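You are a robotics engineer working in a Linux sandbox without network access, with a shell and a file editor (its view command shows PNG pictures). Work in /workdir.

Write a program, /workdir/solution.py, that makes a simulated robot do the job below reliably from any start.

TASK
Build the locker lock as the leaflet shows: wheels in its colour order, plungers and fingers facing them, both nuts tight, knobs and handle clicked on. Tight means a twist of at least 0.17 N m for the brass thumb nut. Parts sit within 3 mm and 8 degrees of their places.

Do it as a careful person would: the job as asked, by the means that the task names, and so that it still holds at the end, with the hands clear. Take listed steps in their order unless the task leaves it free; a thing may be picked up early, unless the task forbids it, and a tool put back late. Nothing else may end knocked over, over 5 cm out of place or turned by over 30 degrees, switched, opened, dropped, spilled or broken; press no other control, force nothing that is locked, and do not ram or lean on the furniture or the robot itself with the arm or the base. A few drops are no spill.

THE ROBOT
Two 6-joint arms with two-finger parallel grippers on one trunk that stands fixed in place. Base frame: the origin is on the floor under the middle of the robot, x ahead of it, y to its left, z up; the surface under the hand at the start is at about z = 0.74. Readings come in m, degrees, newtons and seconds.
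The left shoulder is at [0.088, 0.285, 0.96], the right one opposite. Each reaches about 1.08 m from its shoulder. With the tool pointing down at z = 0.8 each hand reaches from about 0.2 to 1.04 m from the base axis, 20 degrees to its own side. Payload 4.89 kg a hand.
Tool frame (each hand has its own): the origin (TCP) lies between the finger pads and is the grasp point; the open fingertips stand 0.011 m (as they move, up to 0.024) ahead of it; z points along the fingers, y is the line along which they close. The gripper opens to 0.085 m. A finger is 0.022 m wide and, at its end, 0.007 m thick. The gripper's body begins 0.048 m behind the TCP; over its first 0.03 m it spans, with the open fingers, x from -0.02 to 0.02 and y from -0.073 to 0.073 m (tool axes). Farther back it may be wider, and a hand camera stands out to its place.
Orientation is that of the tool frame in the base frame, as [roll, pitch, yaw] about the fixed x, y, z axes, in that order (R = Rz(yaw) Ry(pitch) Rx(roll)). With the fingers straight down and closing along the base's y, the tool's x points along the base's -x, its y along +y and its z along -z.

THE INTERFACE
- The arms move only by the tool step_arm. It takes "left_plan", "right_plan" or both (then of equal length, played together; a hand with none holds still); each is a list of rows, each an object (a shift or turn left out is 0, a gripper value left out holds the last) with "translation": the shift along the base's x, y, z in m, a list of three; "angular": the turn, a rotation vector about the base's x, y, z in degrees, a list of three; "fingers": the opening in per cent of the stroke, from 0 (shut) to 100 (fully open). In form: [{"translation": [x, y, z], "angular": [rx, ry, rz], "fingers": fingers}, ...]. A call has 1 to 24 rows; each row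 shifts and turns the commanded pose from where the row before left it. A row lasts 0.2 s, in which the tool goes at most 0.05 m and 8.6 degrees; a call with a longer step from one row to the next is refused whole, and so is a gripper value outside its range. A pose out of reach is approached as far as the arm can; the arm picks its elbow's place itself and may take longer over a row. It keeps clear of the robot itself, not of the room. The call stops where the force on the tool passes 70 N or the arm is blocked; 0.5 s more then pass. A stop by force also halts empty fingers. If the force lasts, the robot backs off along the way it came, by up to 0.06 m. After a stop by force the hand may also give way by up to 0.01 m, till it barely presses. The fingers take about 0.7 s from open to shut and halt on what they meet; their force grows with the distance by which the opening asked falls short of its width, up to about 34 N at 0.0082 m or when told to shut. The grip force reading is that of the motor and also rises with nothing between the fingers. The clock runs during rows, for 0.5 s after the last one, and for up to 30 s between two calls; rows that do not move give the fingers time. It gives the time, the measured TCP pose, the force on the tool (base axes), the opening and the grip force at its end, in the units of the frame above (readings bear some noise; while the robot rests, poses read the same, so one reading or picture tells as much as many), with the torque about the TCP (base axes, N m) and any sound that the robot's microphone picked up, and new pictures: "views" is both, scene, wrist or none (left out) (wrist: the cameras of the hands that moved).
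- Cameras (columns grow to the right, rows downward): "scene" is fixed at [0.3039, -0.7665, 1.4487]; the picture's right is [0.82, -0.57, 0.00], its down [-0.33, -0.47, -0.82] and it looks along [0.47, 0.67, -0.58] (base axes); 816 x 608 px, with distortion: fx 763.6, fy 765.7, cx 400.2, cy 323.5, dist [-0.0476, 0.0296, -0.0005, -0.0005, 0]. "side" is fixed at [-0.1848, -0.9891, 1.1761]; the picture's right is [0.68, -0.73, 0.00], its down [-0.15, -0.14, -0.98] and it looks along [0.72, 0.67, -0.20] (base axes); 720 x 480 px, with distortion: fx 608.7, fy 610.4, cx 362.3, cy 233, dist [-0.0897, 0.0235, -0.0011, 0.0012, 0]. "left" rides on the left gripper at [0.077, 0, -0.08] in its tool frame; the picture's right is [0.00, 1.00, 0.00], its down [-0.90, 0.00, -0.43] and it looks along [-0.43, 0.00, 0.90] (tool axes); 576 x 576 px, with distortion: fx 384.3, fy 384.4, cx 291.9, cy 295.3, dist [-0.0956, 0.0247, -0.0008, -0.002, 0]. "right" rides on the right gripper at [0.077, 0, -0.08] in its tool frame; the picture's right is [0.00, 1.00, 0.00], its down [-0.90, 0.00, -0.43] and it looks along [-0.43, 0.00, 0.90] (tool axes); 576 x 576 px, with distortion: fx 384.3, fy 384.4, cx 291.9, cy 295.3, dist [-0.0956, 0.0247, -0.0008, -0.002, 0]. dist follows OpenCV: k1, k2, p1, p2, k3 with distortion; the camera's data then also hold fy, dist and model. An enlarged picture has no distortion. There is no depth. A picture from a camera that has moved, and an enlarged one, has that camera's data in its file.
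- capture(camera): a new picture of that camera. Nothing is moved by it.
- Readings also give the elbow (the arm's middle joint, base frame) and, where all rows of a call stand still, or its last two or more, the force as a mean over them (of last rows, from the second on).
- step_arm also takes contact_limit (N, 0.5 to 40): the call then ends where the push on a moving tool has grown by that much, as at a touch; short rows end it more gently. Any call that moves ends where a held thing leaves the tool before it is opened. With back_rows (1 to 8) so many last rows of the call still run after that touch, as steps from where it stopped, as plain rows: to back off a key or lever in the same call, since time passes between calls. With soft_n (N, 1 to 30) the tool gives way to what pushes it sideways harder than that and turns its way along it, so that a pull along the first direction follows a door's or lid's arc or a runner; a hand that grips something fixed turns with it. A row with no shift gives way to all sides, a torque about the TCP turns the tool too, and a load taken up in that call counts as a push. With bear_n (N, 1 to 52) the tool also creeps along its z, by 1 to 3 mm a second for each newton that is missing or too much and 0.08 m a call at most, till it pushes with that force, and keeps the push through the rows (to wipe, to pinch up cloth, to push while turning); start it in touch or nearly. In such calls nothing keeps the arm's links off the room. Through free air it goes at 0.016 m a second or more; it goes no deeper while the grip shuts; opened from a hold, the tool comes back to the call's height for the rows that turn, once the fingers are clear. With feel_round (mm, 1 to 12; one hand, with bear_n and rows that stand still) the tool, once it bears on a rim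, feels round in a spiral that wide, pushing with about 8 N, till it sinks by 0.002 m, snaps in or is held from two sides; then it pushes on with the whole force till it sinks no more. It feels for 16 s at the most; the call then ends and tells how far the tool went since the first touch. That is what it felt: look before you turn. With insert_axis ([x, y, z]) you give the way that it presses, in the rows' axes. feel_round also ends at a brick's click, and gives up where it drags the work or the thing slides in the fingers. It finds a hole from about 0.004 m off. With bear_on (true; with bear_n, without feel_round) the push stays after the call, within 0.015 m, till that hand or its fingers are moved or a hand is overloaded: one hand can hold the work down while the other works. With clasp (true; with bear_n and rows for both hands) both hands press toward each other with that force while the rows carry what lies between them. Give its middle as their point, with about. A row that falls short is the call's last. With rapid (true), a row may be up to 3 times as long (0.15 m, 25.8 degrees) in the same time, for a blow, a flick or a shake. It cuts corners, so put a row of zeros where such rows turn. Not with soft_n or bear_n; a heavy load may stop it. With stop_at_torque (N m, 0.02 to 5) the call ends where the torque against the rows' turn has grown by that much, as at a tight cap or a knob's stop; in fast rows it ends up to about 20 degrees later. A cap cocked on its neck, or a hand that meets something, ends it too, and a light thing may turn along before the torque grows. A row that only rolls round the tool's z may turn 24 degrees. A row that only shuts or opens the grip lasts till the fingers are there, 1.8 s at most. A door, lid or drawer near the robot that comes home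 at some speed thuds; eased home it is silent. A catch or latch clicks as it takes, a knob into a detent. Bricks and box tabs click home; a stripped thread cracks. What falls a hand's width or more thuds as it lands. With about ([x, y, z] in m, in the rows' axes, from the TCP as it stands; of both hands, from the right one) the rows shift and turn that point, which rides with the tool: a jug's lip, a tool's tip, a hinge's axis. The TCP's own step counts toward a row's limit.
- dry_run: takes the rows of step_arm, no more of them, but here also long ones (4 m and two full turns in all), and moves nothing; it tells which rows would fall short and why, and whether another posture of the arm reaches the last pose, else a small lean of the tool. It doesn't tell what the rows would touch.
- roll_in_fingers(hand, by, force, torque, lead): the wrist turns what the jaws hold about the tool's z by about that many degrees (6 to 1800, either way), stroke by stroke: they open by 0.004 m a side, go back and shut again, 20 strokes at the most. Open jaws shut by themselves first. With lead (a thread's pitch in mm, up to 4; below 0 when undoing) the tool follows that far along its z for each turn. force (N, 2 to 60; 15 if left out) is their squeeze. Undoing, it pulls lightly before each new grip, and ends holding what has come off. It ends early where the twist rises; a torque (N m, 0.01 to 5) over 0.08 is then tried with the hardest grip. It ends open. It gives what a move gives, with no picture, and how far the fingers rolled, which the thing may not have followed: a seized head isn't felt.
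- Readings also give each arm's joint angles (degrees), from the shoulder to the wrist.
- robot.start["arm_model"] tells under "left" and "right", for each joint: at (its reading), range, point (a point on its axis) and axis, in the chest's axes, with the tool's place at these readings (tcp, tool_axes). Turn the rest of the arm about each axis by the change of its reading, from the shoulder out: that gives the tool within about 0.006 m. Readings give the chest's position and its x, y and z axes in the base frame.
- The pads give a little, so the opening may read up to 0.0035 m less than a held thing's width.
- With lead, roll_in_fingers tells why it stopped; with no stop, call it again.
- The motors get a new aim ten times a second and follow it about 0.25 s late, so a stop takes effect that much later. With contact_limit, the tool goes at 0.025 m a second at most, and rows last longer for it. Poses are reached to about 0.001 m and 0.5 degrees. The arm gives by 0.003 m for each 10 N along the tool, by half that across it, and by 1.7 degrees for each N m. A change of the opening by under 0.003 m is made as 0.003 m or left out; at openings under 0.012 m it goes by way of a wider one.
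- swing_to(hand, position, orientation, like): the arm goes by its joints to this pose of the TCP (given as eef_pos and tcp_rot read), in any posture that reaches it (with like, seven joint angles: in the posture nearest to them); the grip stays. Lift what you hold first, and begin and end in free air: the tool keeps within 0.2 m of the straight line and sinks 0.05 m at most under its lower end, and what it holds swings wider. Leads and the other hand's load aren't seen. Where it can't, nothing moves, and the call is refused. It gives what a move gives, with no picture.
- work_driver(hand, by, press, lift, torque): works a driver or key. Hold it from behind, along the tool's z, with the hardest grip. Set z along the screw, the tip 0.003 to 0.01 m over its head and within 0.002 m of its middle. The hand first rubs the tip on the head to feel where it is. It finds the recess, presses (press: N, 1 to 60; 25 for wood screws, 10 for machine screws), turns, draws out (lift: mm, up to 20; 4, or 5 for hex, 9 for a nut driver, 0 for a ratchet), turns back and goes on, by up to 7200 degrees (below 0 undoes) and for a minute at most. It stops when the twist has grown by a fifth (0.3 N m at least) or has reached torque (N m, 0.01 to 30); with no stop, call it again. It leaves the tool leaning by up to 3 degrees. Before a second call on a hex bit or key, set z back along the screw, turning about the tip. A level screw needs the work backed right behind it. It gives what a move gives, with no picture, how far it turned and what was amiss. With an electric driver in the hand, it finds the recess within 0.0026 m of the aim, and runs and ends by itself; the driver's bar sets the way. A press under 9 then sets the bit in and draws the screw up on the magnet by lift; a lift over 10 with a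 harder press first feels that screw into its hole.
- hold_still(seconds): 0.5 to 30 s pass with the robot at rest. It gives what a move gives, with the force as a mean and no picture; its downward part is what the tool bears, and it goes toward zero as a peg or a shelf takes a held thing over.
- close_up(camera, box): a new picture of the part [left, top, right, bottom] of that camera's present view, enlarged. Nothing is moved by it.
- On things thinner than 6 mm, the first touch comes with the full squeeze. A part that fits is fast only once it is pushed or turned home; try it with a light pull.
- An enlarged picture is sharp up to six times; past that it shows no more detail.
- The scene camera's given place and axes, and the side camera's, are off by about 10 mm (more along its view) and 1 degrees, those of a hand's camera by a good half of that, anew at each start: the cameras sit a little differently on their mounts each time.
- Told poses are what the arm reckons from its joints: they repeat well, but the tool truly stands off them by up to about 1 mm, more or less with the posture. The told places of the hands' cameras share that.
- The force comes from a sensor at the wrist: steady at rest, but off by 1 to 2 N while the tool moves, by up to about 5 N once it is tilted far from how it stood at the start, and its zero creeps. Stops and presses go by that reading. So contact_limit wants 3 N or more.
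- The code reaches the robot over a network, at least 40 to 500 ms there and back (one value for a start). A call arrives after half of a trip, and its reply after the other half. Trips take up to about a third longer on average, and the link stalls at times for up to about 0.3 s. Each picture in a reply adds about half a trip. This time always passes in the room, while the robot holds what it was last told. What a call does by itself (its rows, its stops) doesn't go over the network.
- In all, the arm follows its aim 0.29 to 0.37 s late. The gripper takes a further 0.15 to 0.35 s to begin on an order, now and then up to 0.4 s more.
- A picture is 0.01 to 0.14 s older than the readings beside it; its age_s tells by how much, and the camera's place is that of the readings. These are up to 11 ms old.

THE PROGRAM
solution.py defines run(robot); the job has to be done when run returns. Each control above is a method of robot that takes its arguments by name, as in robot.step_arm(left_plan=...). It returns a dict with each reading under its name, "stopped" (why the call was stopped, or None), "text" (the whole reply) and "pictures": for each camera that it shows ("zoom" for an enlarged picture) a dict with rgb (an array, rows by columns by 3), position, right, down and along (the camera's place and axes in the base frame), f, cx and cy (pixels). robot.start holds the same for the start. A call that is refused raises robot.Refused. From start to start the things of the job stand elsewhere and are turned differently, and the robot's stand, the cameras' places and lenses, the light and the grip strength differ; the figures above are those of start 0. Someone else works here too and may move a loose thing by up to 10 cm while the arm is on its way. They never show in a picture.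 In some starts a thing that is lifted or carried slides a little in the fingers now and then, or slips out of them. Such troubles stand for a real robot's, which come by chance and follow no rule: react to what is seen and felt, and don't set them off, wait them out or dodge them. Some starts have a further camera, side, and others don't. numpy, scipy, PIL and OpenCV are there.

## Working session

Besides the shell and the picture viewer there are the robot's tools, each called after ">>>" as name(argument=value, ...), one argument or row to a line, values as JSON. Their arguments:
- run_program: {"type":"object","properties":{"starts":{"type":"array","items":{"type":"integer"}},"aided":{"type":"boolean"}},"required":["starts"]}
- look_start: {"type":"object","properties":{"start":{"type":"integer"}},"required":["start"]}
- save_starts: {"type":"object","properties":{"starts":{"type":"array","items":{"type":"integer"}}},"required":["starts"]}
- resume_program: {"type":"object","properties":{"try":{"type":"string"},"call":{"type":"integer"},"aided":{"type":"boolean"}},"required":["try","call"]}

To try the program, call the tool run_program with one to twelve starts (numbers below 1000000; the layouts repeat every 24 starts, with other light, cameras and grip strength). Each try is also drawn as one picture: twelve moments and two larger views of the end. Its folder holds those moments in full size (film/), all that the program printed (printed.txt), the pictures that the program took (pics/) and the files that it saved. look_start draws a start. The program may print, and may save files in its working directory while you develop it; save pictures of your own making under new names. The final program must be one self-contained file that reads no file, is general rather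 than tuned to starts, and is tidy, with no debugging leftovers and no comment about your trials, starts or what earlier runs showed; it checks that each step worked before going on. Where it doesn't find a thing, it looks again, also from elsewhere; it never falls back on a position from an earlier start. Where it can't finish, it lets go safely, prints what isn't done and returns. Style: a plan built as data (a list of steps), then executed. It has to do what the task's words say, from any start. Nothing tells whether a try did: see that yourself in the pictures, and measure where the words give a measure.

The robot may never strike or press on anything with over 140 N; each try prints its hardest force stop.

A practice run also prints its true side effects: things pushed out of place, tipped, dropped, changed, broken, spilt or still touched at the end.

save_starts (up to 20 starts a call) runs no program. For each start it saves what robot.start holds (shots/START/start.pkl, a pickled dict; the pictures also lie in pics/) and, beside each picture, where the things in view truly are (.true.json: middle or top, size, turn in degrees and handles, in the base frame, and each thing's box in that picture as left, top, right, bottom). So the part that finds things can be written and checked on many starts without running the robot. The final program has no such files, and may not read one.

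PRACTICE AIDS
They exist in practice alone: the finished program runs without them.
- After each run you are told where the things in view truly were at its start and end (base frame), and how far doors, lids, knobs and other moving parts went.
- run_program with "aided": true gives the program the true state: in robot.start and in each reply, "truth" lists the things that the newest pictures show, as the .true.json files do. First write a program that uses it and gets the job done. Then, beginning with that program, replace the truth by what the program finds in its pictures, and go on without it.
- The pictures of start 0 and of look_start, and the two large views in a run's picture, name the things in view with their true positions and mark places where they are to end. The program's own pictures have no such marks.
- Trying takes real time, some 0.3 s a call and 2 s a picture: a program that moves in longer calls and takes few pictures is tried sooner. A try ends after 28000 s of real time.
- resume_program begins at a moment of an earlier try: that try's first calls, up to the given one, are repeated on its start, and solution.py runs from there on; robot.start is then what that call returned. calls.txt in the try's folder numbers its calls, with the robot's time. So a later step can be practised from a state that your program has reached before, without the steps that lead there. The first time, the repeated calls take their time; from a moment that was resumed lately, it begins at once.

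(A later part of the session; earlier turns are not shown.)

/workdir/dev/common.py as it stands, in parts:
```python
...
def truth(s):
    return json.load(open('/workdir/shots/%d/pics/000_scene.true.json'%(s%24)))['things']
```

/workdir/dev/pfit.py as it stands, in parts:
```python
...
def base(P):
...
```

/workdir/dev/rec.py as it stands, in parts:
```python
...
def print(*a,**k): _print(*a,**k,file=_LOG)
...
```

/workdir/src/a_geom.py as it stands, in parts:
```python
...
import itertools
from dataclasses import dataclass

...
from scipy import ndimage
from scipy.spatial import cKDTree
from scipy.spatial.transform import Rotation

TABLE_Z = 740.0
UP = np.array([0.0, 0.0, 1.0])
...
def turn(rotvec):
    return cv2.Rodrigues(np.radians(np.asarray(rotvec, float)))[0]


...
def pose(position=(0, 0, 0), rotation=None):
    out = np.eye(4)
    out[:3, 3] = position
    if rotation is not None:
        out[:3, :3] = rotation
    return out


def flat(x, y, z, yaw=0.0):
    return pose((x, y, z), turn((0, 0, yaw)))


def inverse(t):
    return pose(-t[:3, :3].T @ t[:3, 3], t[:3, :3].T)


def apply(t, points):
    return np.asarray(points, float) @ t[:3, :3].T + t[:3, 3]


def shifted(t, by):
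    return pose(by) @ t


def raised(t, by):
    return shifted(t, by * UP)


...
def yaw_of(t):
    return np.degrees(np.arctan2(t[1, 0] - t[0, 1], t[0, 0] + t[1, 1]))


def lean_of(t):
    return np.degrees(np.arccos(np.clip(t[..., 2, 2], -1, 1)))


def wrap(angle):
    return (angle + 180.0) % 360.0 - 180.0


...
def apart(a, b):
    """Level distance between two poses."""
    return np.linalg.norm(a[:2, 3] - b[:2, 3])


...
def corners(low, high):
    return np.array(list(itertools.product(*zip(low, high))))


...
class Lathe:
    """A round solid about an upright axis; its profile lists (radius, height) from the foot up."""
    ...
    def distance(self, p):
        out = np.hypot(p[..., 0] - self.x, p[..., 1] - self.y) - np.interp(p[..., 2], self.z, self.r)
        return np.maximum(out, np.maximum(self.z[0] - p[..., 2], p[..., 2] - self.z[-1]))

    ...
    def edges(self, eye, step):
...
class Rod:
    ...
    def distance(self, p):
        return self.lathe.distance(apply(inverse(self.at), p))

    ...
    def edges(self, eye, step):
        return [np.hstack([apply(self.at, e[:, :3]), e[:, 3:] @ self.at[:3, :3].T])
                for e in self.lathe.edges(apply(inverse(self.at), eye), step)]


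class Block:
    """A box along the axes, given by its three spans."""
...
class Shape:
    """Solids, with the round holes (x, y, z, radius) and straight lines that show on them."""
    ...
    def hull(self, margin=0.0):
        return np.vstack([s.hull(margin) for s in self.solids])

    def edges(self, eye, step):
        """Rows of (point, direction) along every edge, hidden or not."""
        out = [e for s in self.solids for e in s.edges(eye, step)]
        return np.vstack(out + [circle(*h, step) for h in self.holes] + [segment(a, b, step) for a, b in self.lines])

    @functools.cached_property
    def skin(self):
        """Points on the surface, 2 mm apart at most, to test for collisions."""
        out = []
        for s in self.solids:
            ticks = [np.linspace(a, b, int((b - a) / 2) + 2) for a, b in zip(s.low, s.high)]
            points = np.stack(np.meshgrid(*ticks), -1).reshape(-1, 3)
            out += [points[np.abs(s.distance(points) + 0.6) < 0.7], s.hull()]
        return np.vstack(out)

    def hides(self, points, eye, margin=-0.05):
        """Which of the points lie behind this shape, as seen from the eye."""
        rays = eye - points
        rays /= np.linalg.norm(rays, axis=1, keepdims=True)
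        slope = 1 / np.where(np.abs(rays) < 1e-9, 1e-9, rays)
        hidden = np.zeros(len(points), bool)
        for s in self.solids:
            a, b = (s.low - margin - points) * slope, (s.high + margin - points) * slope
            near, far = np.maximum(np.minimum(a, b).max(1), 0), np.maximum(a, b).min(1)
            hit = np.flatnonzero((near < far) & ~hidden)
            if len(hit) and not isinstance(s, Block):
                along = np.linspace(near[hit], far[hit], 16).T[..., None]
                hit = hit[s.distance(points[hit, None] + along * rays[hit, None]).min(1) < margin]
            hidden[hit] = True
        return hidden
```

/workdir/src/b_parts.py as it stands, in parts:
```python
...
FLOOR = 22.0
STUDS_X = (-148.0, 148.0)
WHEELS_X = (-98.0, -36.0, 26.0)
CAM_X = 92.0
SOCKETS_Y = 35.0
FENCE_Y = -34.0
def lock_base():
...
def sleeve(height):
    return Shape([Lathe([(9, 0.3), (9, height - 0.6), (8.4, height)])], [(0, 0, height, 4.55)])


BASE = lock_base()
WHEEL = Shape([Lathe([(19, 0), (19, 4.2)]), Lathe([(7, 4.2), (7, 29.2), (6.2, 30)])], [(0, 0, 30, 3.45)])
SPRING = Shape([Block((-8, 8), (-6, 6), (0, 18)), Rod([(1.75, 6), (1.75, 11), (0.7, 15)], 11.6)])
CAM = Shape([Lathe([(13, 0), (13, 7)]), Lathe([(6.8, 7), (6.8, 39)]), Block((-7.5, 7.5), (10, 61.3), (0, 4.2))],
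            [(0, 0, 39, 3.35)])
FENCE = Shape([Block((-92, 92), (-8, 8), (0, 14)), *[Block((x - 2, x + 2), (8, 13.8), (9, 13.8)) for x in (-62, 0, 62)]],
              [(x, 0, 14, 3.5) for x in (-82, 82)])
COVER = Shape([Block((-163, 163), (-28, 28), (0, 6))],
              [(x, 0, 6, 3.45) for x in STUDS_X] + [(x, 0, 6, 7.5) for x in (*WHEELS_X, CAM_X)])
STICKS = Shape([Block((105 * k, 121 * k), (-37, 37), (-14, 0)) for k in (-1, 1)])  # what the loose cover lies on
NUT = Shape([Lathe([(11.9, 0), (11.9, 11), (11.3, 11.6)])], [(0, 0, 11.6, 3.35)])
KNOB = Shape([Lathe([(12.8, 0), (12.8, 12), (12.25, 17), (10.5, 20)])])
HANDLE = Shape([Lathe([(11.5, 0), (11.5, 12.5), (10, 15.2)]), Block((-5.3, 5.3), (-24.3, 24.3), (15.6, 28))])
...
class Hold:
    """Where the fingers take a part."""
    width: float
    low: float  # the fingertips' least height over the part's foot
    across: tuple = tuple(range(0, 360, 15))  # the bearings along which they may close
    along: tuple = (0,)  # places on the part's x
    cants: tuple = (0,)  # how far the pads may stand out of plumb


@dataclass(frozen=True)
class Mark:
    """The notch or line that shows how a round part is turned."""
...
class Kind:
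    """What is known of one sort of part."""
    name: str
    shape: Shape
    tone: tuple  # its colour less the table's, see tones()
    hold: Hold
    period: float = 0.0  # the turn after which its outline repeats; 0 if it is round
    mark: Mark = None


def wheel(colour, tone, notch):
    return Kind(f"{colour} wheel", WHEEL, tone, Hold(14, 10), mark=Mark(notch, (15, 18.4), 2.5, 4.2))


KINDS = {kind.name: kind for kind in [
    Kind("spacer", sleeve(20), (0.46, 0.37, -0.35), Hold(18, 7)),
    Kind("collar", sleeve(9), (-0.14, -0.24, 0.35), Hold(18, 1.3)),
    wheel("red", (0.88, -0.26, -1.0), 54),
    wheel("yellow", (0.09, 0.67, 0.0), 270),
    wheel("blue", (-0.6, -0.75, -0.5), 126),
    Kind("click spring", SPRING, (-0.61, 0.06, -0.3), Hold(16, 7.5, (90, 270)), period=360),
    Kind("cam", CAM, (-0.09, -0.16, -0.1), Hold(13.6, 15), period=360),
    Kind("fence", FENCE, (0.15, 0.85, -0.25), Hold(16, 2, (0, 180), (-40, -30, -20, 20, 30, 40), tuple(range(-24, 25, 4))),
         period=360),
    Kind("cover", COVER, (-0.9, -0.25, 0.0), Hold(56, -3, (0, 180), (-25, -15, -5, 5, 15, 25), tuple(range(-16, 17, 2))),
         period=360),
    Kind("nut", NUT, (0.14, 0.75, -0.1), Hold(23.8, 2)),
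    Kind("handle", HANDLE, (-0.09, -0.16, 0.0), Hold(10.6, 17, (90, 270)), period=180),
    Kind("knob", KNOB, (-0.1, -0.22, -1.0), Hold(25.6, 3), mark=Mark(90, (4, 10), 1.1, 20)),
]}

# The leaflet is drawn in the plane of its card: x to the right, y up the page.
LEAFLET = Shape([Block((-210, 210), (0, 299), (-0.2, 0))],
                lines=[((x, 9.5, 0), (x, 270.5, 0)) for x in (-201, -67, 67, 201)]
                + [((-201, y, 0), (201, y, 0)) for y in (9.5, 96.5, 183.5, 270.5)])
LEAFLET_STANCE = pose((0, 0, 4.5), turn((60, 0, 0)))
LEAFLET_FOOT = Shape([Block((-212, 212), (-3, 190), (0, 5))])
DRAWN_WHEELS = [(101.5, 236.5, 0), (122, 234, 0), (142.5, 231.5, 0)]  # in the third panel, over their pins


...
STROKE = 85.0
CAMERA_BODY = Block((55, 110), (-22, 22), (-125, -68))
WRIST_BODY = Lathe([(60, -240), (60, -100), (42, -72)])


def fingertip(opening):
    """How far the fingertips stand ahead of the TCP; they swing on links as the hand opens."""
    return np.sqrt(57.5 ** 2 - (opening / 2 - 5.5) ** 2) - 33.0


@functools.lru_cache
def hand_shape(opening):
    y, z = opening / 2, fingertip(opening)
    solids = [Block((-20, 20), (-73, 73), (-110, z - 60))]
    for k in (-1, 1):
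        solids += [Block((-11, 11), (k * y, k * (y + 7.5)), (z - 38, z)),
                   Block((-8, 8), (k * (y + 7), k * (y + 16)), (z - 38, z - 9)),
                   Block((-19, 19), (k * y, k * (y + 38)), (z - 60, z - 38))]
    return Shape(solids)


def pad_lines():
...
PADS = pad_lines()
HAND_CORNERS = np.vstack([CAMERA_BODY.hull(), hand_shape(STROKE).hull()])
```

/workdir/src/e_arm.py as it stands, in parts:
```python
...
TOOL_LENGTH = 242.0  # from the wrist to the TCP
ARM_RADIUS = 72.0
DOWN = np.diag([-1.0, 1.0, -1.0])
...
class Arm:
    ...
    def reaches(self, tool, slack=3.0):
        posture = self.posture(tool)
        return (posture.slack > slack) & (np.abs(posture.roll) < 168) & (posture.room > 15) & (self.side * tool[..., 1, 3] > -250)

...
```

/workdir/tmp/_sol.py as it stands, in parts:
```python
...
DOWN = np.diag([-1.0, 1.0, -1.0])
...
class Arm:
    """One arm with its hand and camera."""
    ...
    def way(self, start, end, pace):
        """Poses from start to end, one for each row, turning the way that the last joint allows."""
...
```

View /workdir/tmp/m1.png

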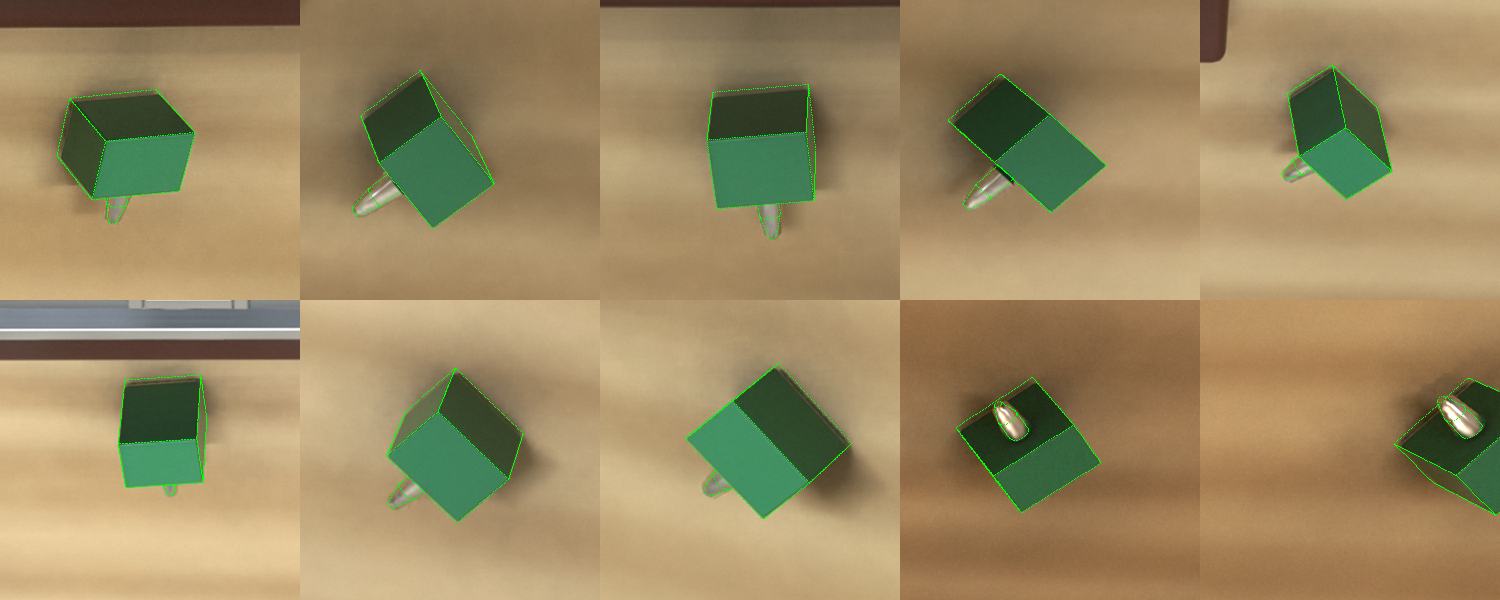

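```bash
cd /workdir && python3 - <<'EOF'
p='src/a_geom.py'; s=open(p).read()
s=s.replace('''        return [np.hstack([apply(self.at, e[:, :3]), e[:, 3:] @ self.at[:3, :3].T])
                for e in self.lathe.edges(apply(inverse(self.at), eye), step)]''','''        flanks = self.lathe.edges(apply(inverse(self.at), eye), step / 2)[len(self.lathe.r):]
        return [np.hstack([apply(self.at, e[:, :3]), e[:, 3:] @ self.at[:3, :3].T]) for e in flanks]''')
a=s.index('    @functools.cached_property'); b=s.index('    def hides(self')
s=s[:a]+'''    @functools.lru_cache
    def skin(self, step):
        """Points on the surface, about a step apart."""
        out = [self.hull()]
        for s in self.solids:
            ticks = [np.linspace(a, b, int((b - a) / step) + 2) for a, b in zip(s.low, s.high)]
            points = np.stack(np.meshgrid(*ticks), -1).reshape(-1, 3)
            out.append(points[np.abs(s.distance(points) + 0.25 * step) < 0.26 * step])
        return np.vstack(out)

'''+s[b:]
s=s.replace("from scipy.spatial import cKDTree\n","")
open(p,'w').write(s)
p='src/b_parts.py'; s=open(p).read()
s=s.replace("LEAFLET_FOOT = Shape([Block((-212, 212), (-3, 190), (0, 5))])","LEAFLET_STAND = Shape([Block((-212, 212), (y - 2, 190), (0, 6 + 1.73 * (y + 5))) for y in range(0, 150, 5)])")
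s=s.replace("BASE = lock_base()","TABLE = Shape([Block((-600, 600), (-350, 450), (-0.2, 0))])\nBASE = lock_base()")
s=s.replace('''CAMERA_BODY = Block((55, 110), (-22, 22), (-125, -68))
WRIST_BODY = Lathe([(60, -240), (60, -100), (42, -72)])
''','''CAMERA_AND_WRIST = Shape([Block((40, 112), (-25, 25), (-125, -64)), Lathe([(62, -240), (62, -100), (45, -72)])])
''')
s=s.replace("HAND_CORNERS = np.vstack([CAMERA_BODY.hull(), hand_shape(STROKE).hull()])","HAND_CORNERS = np.vstack([CAMERA_AND_WRIST.hull(), hand_shape(STROKE).hull()])")
open(p,'w').write(s)
EOF
cat > src/f_bench.py <<'EOF'


# ---------------------------------------------------------------- what stands on the table

class Setback(Exception):
    """Something did not go as meant; worth another look and another try."""


class Stuck(Exception):
    """The job cannot go on."""


@dataclass(eq=False)
class Part:
    kind: Kind
    at: np.ndarray
    fitted: bool = False


class Bench:
    """The table and everything on it, as last seen."""

    def __init__(self):
        self.base = self.table = None
        self.fixtures = {}
        self.parts = []

    def things(self, but=None):
        return [*self.fixtures.items(), *((p.kind.shape, p.at) for p in self.parts if p is not but)]

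    def loose(self, kind):
        return [p for p in self.parts if p.kind is kind and not p.fitted]


class Relief:
    """The height of whatever stands on each square millimetre of the table, grown sideways by a margin."""

    CORNER, SIZE = np.array([200, -900]), np.array([1200, 1800])

    def __init__(self, things, margin):
        self.heights = np.full(self.SIZE[::-1], TABLE_Z, np.float32)
        hulls = [apply(at, s.hull()) for shape, at in things for s in shape.solids]
        for hull in sorted(hulls, key=lambda h: h[:, 2].max()):
            outline = cv2.convexHull(np.rint(hull[:, :2] - self.CORNER).astype(np.int32))
            cv2.fillConvexPoly(self.heights, outline, max(hull[:, 2].max(), TABLE_Z))
        self.heights = cv2.dilate(self.heights, cv2.getStructuringElement(cv2.MORPH_ELLIPSE, (2 * margin + 1,) * 2))

    def room(self, at, points):
        """How far points that ride on a pose could sink before they touch."""
        points = apply(at, points)
        columns, rows = np.clip(np.rint(points[:, :2] - self.CORNER).astype(int), 0, self.SIZE - 1).T
        return (points[:, 2] - self.heights[rows, columns]).min()


def hand_points(*openings):
    return np.vstack([CAMERA_AND_WRIST.skin(10), *(hand_shape(round(opening)).skin(4) for opening in openings)])
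EOF
cat > src/g_plan.py <<'EOF'


# ---------------------------------------------------------------- choosing grasps

SPARE = 5.0  # between each open pad and the part
STAND_OFF = 65.0  # how far back the hand waits while it looks at a part
PITCHES = (0, *(k * p for p in (6, 12, 18, 24, 30, 36, 42, 48) for k in (-1, 1)))
REGRASP_COST = 4.0


@dataclass
class Place:
    """Where a part is to be let go."""
    at: np.ndarray
    depth: float = 0.0  # how far it slides in to get there
    lean: float = 90.0  # the most that the tool may lean
    on_base: bool = False


@dataclass
class Move:
    cost: float
    part: Part
    arm: Arm
    grasp: np.ndarray  # the tool's pose in the part's frame
    place: Place


@functools.lru_cache
def grasps_of(kind):
    """Tool poses in the frame of an upright part, and what each costs."""
    hold, poses, costs = kind.hold, [], []
    tip, half = fingertip(hold.width), hold.width / 2 + SPARE + 7.5
    grip_height = (max(hold.low, 0) + kind.shape.high[2]) / 2
    for pitch, cant in itertools.product(PITCHES, hold.cants):
        tool = pose(rotation=turn((0, pitch, 0)) @ DOWN)
        corner = apply(tool, (-11 * np.sign(pitch), 0, tip))
        tool = shifted(tool, (11 * np.sign(pitch) * (1 - abs(pitch) / 50), 0, 0) - corner)
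        canted = pose(grip_height * UP, turn((cant, 0, 0)))
        lowest = apply(canted @ tool, corners((-11, -half, tip), (11, half, tip)))[:, 2].min()
        sunk = half * np.sin(np.radians(abs(cant))) * 2 if hold.low < 0 else 0
        tool = canted @ raised(tool, (max(hold.low - sunk, -12.5) - lowest) / canted[2, 2])
        for across, along in itertools.product(hold.across, hold.along):
            poses.append(flat(along, 0, 0, across) @ tool)
            costs.append(abs(pitch) / 12 + abs(cant) / 2.5 + abs(along) / 25)
    return np.array(poses), np.array(costs)


def strain(arm, tools, rise):
    """What each tool pose costs the arm; infinite where it, or the way up from it, is out of reach."""
    posture = arm.posture(tools)
    sight = (tools[..., :3, :3] @ (arm.mount[:3, 3] - 20 * UP))
    slant = np.degrees(np.arccos(sight[..., 2] / np.linalg.norm(sight, axis=-1)))
    cost = (posture.roll / 160) ** 4 + np.maximum(slant - 42, 0) / 8 + np.maximum(20 - posture.slack, 0) / 12
    return np.where(arm.reaches(tools, 4) & arm.reaches(raised(tools, rise), 2.5) & (slant < 66), cost, np.inf)


class Planner:
    """Finds the next move of one part: to its place in the lock if it can, else to a free spot on the way."""

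    def __init__(self, bench, arms, part):
        self.bench, self.arms, self.part = bench, arms, part
        self.tight, self.wide = (Relief(bench.things(but=part), margin) for margin in (1, 4))
        self.hand = hand_points(part.kind.hold.width, part.kind.hold.width + 2 * SPARE)
        self.grasps, costs = grasps_of(part.kind)
        self.pick_costs = {arm: costs + strain(arm, part.at @ self.grasps, 15) for arm in arms}
        self.pick_crowding = functools.lru_cache(None)(self.pick_crowding)

    def crowding(self, tool):
        if self.wide.room(tool, self.hand) > 0.9:
            return 0.0
        return 1.5 if self.tight.room(tool, self.hand) > 0.9 else np.inf

    def pick_crowding(self, index):
        return max(self.crowding(self.part.at @ self.grasps[index] @ pose(-back * UP)) for back in (0, 12, 25, 45))

    def move_to(self, place):
        """The cheapest move straight to a place, or None."""
        kind = self.part.kind
        yaws = [0] if kind.mark else np.arange(0, 360, kind.period or 15)
        ends = np.array([place.at @ flat(0, 0, 0, yaw) for yaw in yaws])
        tools = ends[:, None] @ self.grasps
        best = None
        for arm in self.arms:
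            costs = self.pick_costs[arm] + strain(arm, tools, place.depth + 8)
            costs[180 - lean_of(tools) > place.lean + 0.5] = np.inf
            for end, grasp in zip(*np.unravel_index(np.argsort(costs, axis=None), costs.shape)):
                if costs[end, grasp] >= (best.cost if best else np.inf):
                    break
                cost = costs[end, grasp] + self.pick_crowding(grasp)
                cost += self.crowding(tools[end, grasp]) if cost < np.inf else 0
                if cost < (best.cost if best else np.inf):
                    best = Move(cost, self.part, arm, self.grasps[grasp], replace(place, at=ends[end]))
        return best

    def free_spots(self, goal):
        """Poses on the near half of the table with room all round, the handiest first."""
        roomy = Relief(self.bench.things(but=self.part), 22)
        spots = [self.bench.base @ flat(x, y, 0, yaw) for x in range(-300, 301, 20) for y in range(-290, -100, 20)
                 for yaw in range(-150, 181, 30)]
        spots.sort(key=lambda at: apart(at, goal) + 0.3 * apart(at, self.part.at) + abs(wrap(yaw_of(at) - yaw_of(goal))))
        return (at for at in spots if roomy.room(at, self.part.kind.shape.skin(6)) > -0.5)

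    def next_move(self, goal):
        direct = self.move_to(goal)
        fetch = min(costs.min() for costs in self.pick_costs.values())
        if fetch == np.inf or (direct and direct.cost < fetch + REGRASP_COST):
            return direct
        for spot in itertools.islice(self.free_spots(goal.at), 0, 600, 3):
            first = self.move_to(Place(spot))
            second = first and Planner(self.bench, self.arms, Part(self.part.kind, spot)).move_to(goal)
            if second:
                first.cost += second.cost + REGRASP_COST
                return direct if direct and direct.cost < first.cost else first
        return direct
EOF
sed -i 's/^from dataclasses import dataclass$/from dataclasses import dataclass, replace/' src/a_geom.py
cat > src/j_steps.py <<'EOF'


# ---------------------------------------------------------------- the plan

@dataclass
class Step:
    """One part to fit: where it belongs on the base, how far it slides on, and how it is made fast."""
    kind: str
    seat: tuple
    depth: float
    finish: str = "seat"
    lean: float = 30.0


def build_plan(colours):
    """The leaflet's panels in their order, with the wheels' colours as read from it."""
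    return [
        *(Step("spacer", (x, 0, FLOOR), 38) for x in STUDS_X),
        *(Step("collar", (x, 0, FLOOR), 30) for x in WHEELS_X),
        *(Step(f"{colour} wheel", (x, 0, 31), 21) for colour, x in zip(colours, WHEELS_X)),
        *(Step("click spring", (x, SOCKETS_Y, FLOOR), 6) for x in WHEELS_X),
        Step("cam", (CAM_X, 0, FLOOR), 30),
        Step("fence", (WHEELS_X[1], FENCE_Y, FLOOR), 16),
        Step("cover", (0, 0, 42), 19),
        *(Step("nut", (x, 0, 48), 12, "screw", lean=0) for x in STUDS_X),
        Step("handle", (CAM_X, 0, 49), 12, "click", lean=12),
        *(Step("knob", (x, 0, 49), 12, "click", lean=12) for x in WHEELS_X),
    ]
EOF
cd dev; cat > p1.py <<'EOF'
from common import *
import time,types
BASEY={3:130,13:-21,12:90,7:-10,8:10,21:-30,22:-35}
def world(s):
    rob=types.SimpleNamespace(start=pickle.load(open('/workdir/shots/%d/start.pkl'%s,'rb')))
    arms=[Arm(rob,'left'),Arm(rob,'right')]
    b=Bench(); b.base=flat(850,BASEY.get(s,30),740,-90); b.fixtures={BASE:b.base,LEAFLET_STAND:b.base@flat(0,235,0)}
    arms[0].wall=b.base@flat(-612,0,0,90)
    for T in truth(s):
        k=[k for k in KINDS.values() if all(w in T['name'] for w in k.name.split())][0]
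        c=np.array(T['centre'])*1000
        b.parts.append(Part(k,flat(c[0],c[1],T['foot_top_z'][0]*1000,T['yaw'])@pose(-k.shape.middle*(1,1,0))))
        if k.name=='cover': b.fixtures[STICKS]=b.parts[-1].at
    return b,arms
def desc(m):
    g=m.grasp; cant=np.degrees(np.arcsin(g[2,1])); 
    return '%s%.0f%s'%(m.arm.name[0],180-lean_of(g),'c%.0f@%.0f'%(abs(cant),g[0,3]) if abs(cant)>1 else '')
if __name__=='__main__':
  for s in map(int,sys.argv[1:]):
    b,arms=world(s); t=time.time(); line=[]
    for st in build_plan(['red','yellow','blue']):
        k=KINDS[st.kind]
        if not b.loose(k): continue
        p=b.loose(k)[0]; goal=Place(b.base@pose(st.seat),st.depth,st.lean,True); d=[]
        for n in range(3):
            m=Planner(b,arms,p).next_move(goal)
            if m is None: d.append('FAIL%s'%p.at[:2,3]); break
            d.append(desc(m)); p.at=m.place.at
            if m.place.on_base: break
        p.at=goal.at;p.fitted=True
        line.append(k.name.split()[-1][:3]+':'+'>'.join(d))
    print(s,' '.join(line),'%.0fs'%(time.time()-t),flush=True)
EOF
export OMP_NUM_THREADS=1 OPENBLAS_NUM_THREADS=1; (python3 p1.py $(seq 0 11) > ../tmp/c.txt 2>&1 &  python3 p1.py $(seq 12 23) > ../tmp/d.txt 2>&1; wait); cat ../tmp/c.txt ../tmp/d.txt
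```

```text
Still running in the background as job /tmp/bash_jobs.1000/e76942f9a640 (pid 2248).
```

```bash
cd /workdir; kill -- -$(cat /tmp/bash_jobs.1000/e76942f9a640/pid); cat tmp/c.txt tmp/d.txt
```

```text
0 spa:l0 spa:r0 col:l0 col:l0 col:l0 whe:l24 whe:l12 whe:l18>l0 spr:l0 spr:l0 spr:l18 cam:r0 fen:l12c12@30 cov:r12 kno:l0 kno:l0 1s
1 spa:r24 spa:r0 col:l0 col:l0 col:l0 whe:l0 whe:l0 whe:l0 spr:l6 spr:l0 spr:l6 cam:r0 fen:l8c8@30 cov:FAIL[ 995. -139.] kno:l0 kno:r6 56s
2 spa:r24 spa:r0 col:l30 col:l42>l0 col:l0 whe:l0 whe:l18 whe:l24>l0 spr:l0 spr:l0 spr:r6 cam:r0 fen:l0>l8c8@30 cov:FAIL[ 989. -200.] kno:l0 kno:l0 103s
3 spa:l0 spa:r0 col:l0 col:l0 col:l6 whe:l6 whe:l0 whe:l0 spr:l0 spr:l12 spr:l0 cam:l0 fen:l0>l8c8@30 cov:r30 kno:l0 kno:l6 28s
4 spa:l0 spa:r0 col:l0 col:l0 col:l12 whe:l30 whe:l24 whe:r0 spr:l0 spr:l0 spr:l6 cam:r0 fen:l8c8@-20>l8c8@30 cov:r12 kno:r12 kno:r6 21s
5 spa:l0 spa:r0 col:l0 col:l18 col:l18 whe:l0 whe:l24 whe:l0 spr:l0 spr:FAIL[1094.99  340.34] spr:r6 cam:r0 fen:l24>l8c8@30 cov:FAIL[ 984. -184.] kno:l0 kno:r6 93s
6 spa:r24 spa:r0 col:l12 col:l0 col:l0 whe:l0 whe:l0 whe:l0 spr:l24 spr:l0 spr:l6 cam:r0 fen:l21c20@-31 cov:FAIL[ 985. -201.] kno:r12 kno:l0 107s
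7 spa:r18 spa:r0 col:l0 col:l0 col:l0 whe:l0 whe:l18 whe:l36>r0 spr:l36>l0 spr:l6 spr:FAIL[974.24 210.33] cam:r0 fen:l12c12@-20>r8c8@30 cov:FAIL[1005. -236.] kno:l0 kno:r0 82s
8 spa:l0 spa:r0 col:l0 col:l6 col:r0 whe:l0 whe:l0 whe:l30 spr:l6 spr:l0 spr:l6 cam:r0 fen:l10c8@31 cov:FAIL[1002. -233.] kno:r12 kno:r6 89s
12 spa:l0 spa:r0 col:l0 col:l6 col:l24 whe:l0 whe:l0 whe:l0 spr:l6 spr:l0 spr:l0 cam:r0 fen:l8c8@-30 cov:FAIL[988. -55.] kno:r0>l0 kno:l0 29s
13 spa:l0 spa:r0 col:l0 col:l0 col:l6 whe:l0 whe:l12 whe:r0 spr:l18 spr:FAIL[930.47 445.45] spr:FAIL[963.58 459.14] cam:r0 fen:l12c12@20>r8c8@30 cov:FAIL[ 976. -197.] kno:r42>l0 kno:l0 134s
14 spa:r24 spa:r0 col:l0 col:l0 col:l18 whe:l0 whe:l6 whe:l0 spr:l12 spr:l0 spr:l42>l6 cam:r0 fen:l8c8@30 cov:FAIL[ 986. -180.] kno:l6 kno:l0 70s
15 spa:l0 spa:r0 col:l24 col:l0 col:l6 whe:l12 whe:l0 whe:l0 spr:l0 spr:l0 spr:l6 cam:r0 fen:l8c8@-20>l8c8@30 cov:r30 kno:r12 kno:r6 22s
16 spa:r24 spa:r0 col:l30 col:l0 col:l24 whe:l0 whe:l0 whe:l30 spr:l0 spr:l0 spr:l6 cam:r0 fen:l12>l8c8@30 cov:FAIL[ 994. -168.] kno:r12 kno:r6 111s
17 spa:r24 spa:r0 col:l0 col:l0 col:FAIL[1105.  430.] whe:l0 whe:l24>l0 whe:l6 spr:l0 spr:l18 spr:l6 cam:r0 fen:l24>l8c8@30 cov:FAIL[ 997. -136.] kno:l0 kno:l0 65s
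18 spa:r24 spa:r0 col:l0 col:l0 col:l6 whe:l0 whe:l0 whe:l12 spr:l24>l0 spr:l0 spr:l6 cam:r0 fen:l24>l8c8@30 cov:r24 kno:r42>l0 kno:r6 19s
19 spa:r24 spa:r0 col:l0 col:l18 col:l0 whe:l24 whe:l0 whe:l36>l0 spr:l0 spr:l6>l0 spr:l6 cam:r0 fen:l8c8@30 cov:FAIL[ 992. -120.] kno:r12 kno:l0 75s
20 spa:r30 spa:r0 col:l18 col:l0 col:l0 whe:l30 whe:l0 whe:r0 spr:l0 spr:l0 spr:l6 cam:r0 fen:l20c16@-23>l8c8@30 cov:r24 kno:l0 kno:r6 16s
21 spa:r18 spa:r0 col:l0 col:r24 col:l6 whe:l0 whe:l12 whe:r0 spr:l30>l0 spr:l6 spr:r0 cam:r0 fen:l8c8@-30 cov:r18 kno:r12 kno:r0 5s
```

```bash
cd /workdir && python3 - <<'EOF'
p='src/b_parts.py'; s=open(p).read()
s=s.replace('''out of plumb
''','''out of plumb
    cost: float = 0.0
''')
s=s.replace("    hold: Hold\n","    holds: list\n")
a=s.index('def wheel('); b=s.index('# The leaflet is drawn')
s=s[:a]+'''def wheel(colour, tone, notch):
    return Kind(f"{colour} wheel", WHEEL, tone, [Hold(14, 10)], mark=Mark(notch, (15, 18.4), 2.5, 4.2))


def either_way(*values):
    return tuple(sorted({k * value for value in values for k in (-1, 1)}))


KINDS = {kind.name: kind for kind in [
    Kind("spacer", sleeve(20), (0.46, 0.37, -0.35), [Hold(18, 7.5)]),
    Kind("collar", sleeve(9), (-0.14, -0.24, 0.35), [Hold(18, 1.3)]),
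    wheel("red", (0.88, -0.26, -1.0), 54),
    wheel("yellow", (0.09, 0.67, 0.0), 270),
    wheel("blue", (-0.6, -0.75, -0.5), 126),
    Kind("click spring", SPRING, (-0.61, 0.06, -0.3), period=360,
         holds=[Hold(16, 7.5, either_way(90)), Hold(20, 4, either_way(53, 127), cost=6)]),
    Kind("cam", CAM, (-0.09, -0.16, -0.1), [Hold(13.6, 15)], period=360),
    Kind("fence", FENCE, (0.15, 0.85, -0.25), period=360,
         holds=[Hold(16, 7.3, (0, 180), either_way(20, 25, 31, 37)),
                Hold(16, 1.5, (0, 180), either_way(0, 20, 40), either_way(0, 5, 10, 15, 20), cost=0.5)]),
    Kind("cover", COVER, (-0.9, -0.25, 0.0), period=360,
         holds=[Hold(56, -3 - cant, (0, 180), either_way(5, 15, 25), either_way(cant)) for cant in range(0, 10, 3)]),
    Kind("nut", NUT, (0.14, 0.75, -0.1), [Hold(23.8, 2)]),
    Kind("handle", HANDLE, (-0.09, -0.16, 0.0), period=180,
         holds=[Hold(10.6, 17, either_way(90)), Hold(23, 2, either_way(68, 112), cost=6)]),
    Kind("knob", KNOB, (-0.1, -0.22, -1.0), [Hold(25.6, 3)], mark=Mark(90, (4, 10), 1.1, 20)),
]}

'''+s[b:]
open(p,'w').write(s)
p='src/e_arm.py'; s=open(p).read()
s=s.replace("ARM_RADIUS = 72.0","ARM_RADIUS = 48.0")
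open(p,'w').write(s)
p='src/j_steps.py'; s=open(p).read()
s=s.replace("    lean: float = 30.0\n","    lean: float = 30.0\n    fall: float = 0.0\n").replace('Step("cover", (0, 0, 42), 19)','Step("cover", (0, 0, 42), 19, lean=50, fall=7)')
open(p,'w').write(s)
p='src/g_plan.py'; s=open(p).read()
s=s.replace("PITCHES = (0, *(k * p for p in (6, 12, 18, 24, 30, 36, 42, 48) for k in (-1, 1)))","PITCHES = either_way(*range(0, 49, 6))")
s=s.replace("    on_base: bool = False","    fall: float = 0.0  # how far it may be left to slide down by itself, where the fingers cannot follow\n    on_base: bool = False")
s=s.replace('''in the part's frame
    place''','''in the part's frame
    width: float
    place''')
a=s.index('@functools.lru_cache\ndef grasps_of'); b=s.index('def strain')
s=s[:a]+'''def grasp_for(hold, top, pitch, cant):
    """The tool's pose over a part's axis, as deep as the hold allows and with the pads' lowest corner close to the axis."""
    tip, half = fingertip(hold.width), hold.width / 2 + SPARE + 7.5
    tool = pose(rotation=turn((0, pitch, 0)) @ DOWN)
    corner = 11 * np.sign(pitch)
    tool = shifted(tool, (corner * (1 - abs(pitch) / 50), 0, 0) - apply(tool, (-corner, 0, tip)))
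    canted = pose((max(hold.low, 0) + top) / 2 * UP, turn((cant, 0, 0)))
    lowest = apply(canted @ tool, corners((-11, -half, tip), (11, half, tip)))[:, 2].min()
    return canted @ raised(tool, (hold.low - lowest) / canted[2, 2])


@functools.lru_cache
def grasps_of(kind):
    """Tool poses in the frame of an upright part, with the width and the cost of each."""
    rows = []
    for hold in kind.holds:
        for pitch, cant in itertools.product(PITCHES, hold.cants):
            tool = grasp_for(hold, kind.shape.high[2], pitch, cant)
            rows += [(flat(along, 0, 0, across) @ tool, hold.width, hold.cost + abs(pitch) / 12 + abs(cant) / 2.5 + abs(along) / 25)
                     for across, along in itertools.product(hold.across, hold.along)]
    return [np.array(column) for column in zip(*rows)]


'''+s[b:]
a=s.index('        self.hand = hand_points'); b=s.index('    def move_to')
s=s[:a]+'''        self.grasps, self.widths, costs = grasps_of(part.kind)
        self.pick_costs = {arm: costs + strain(arm, part.at @ self.grasps, 15) for arm in arms}
        self.pick_crowding = functools.lru_cache(None)(self.pick_crowding)

    def crowding(self, tool, index):
        hand = hand_points(self.widths[index], self.widths[index] + 2 * SPARE)
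        if self.wide.room(tool, hand) > 0.9:
            return 0.0
        return 1.5 if self.tight.room(tool, hand) > 0.9 else np.inf

    def pick_crowding(self, index):
        return max(self.crowding(self.part.at @ self.grasps[index] @ pose(-back * UP), index) for back in (0, 12, 25, 45))

'''+s[b:]
s=s.replace("self.crowding(tools[end, grasp]) if","self.crowding(raised(tools[end, grasp], place.fall), grasp) if")
s=s.replace("self.grasps[grasp], replace","self.grasps[grasp], self.widths[grasp], replace")
s=s.replace('''        fetch = min(costs.min() for costs in self.pick_costs.values())
        if fetch == np.inf or (direct and direct.cost < fetch + REGRASP_COST):
            return direct
        for spot in itertools.islice(self.free_spots(goal.at), 0, 600, 3):''','''        if direct and direct.cost < REGRASP_COST:
            return direct
        for spot in itertools.islice(self.free_spots(goal.at), 0, 200, 5):''')
open(p,'w').write(s)
p='src/f_bench.py'; s=open(p).read()
s=s.replace("def hand_points","@functools.lru_cache\ndef hand_points")
open(p,'w').write(s)
EOF
cd dev; sed -i 's/st.lean,True/st.lean,st.fall,True/' p1.py;  sed -i "s/        line.append(k.name/        if len(d)>1 or len(d[0])>3 or k.name in ('cover','fence'): line.append(k.name/" p1.py
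export OMP_NUM_THREADS=1 OPENBLAS_NUM_THREADS=1; (timeout 300 python3 p1.py $(seq 0 11) > ../tmp/c.txt 2>&1 & timeout 300 python3 p1.py $(seq 12 23) > ../tmp/d.txt 2>&1; wait); cat ../tmp/c.txt ../tmp/d.txt
```

```text
0 whe:l18>l0 fen:l21c10@4>r0 cov:r6 2s
1 fen:l0 cov:r20c9@8 3s
2 col:l42>l0 whe:l24>l0 fen:l0 cov:r9c9@5 8s
3 fen:l0 cov:r36 1s
4 fen:l10c10@0>r0 cov:r12 3s
5 spr:l36>l0 fen:l18 cov:r9c9@5 7s
6 fen:l20c20@0>r0 cov:r9c9@5 8s
7 whe:l36>r0 spr:l36>l0 spr:l12>r0 fen:l12 cov:r11c9@6 6s
8 fen:l0 cov:r9c9@5 4s
9 spr:l30>l0 fen:l44c15@30>r0 cov:r20c9@28 3s
10 fen:FAIL[1095.21  388.2 ] cov:r36c6@11 4s
11 spr:l42>l0 spr:l42>l0 fen:l6 cov:r20c9@8 kno:FAIL[888. -84.] 6s
12 fen:l0 cov:r43c9@32 kno:r0>l0 3s
13 spr:l18>l6 spr:l18>r0 fen:l10c10@0>r0 cov:r6c6@5 kno:r36>l0 4s
14 spr:l42>l6 fen:l0 cov:r9c9@5 8s
15 fen:l5c5@0>r0 cov:r36 3s
16 fen:l18 cov:r15c9@7 6s
17 col:l42>l0 whe:l24>l0 fen:l18 cov:r26c9@9 3s
18 spr:l24>l0 fen:l37c10@9>r0 cov:r24 kno:r42>l0 2s
19 whe:l36>l0 fen:l0 cov:r26c9@9 4s
20 fen:l28c15@-6>r0 cov:r24 3s
21 spr:l30>l0 fen:l0 cov:r18 1s
22 fen:l10c10@0>r0 cov:r9c9@5 9s
23 spr:l12>l0 fen:l18 cov:r9c9@15 4s
```

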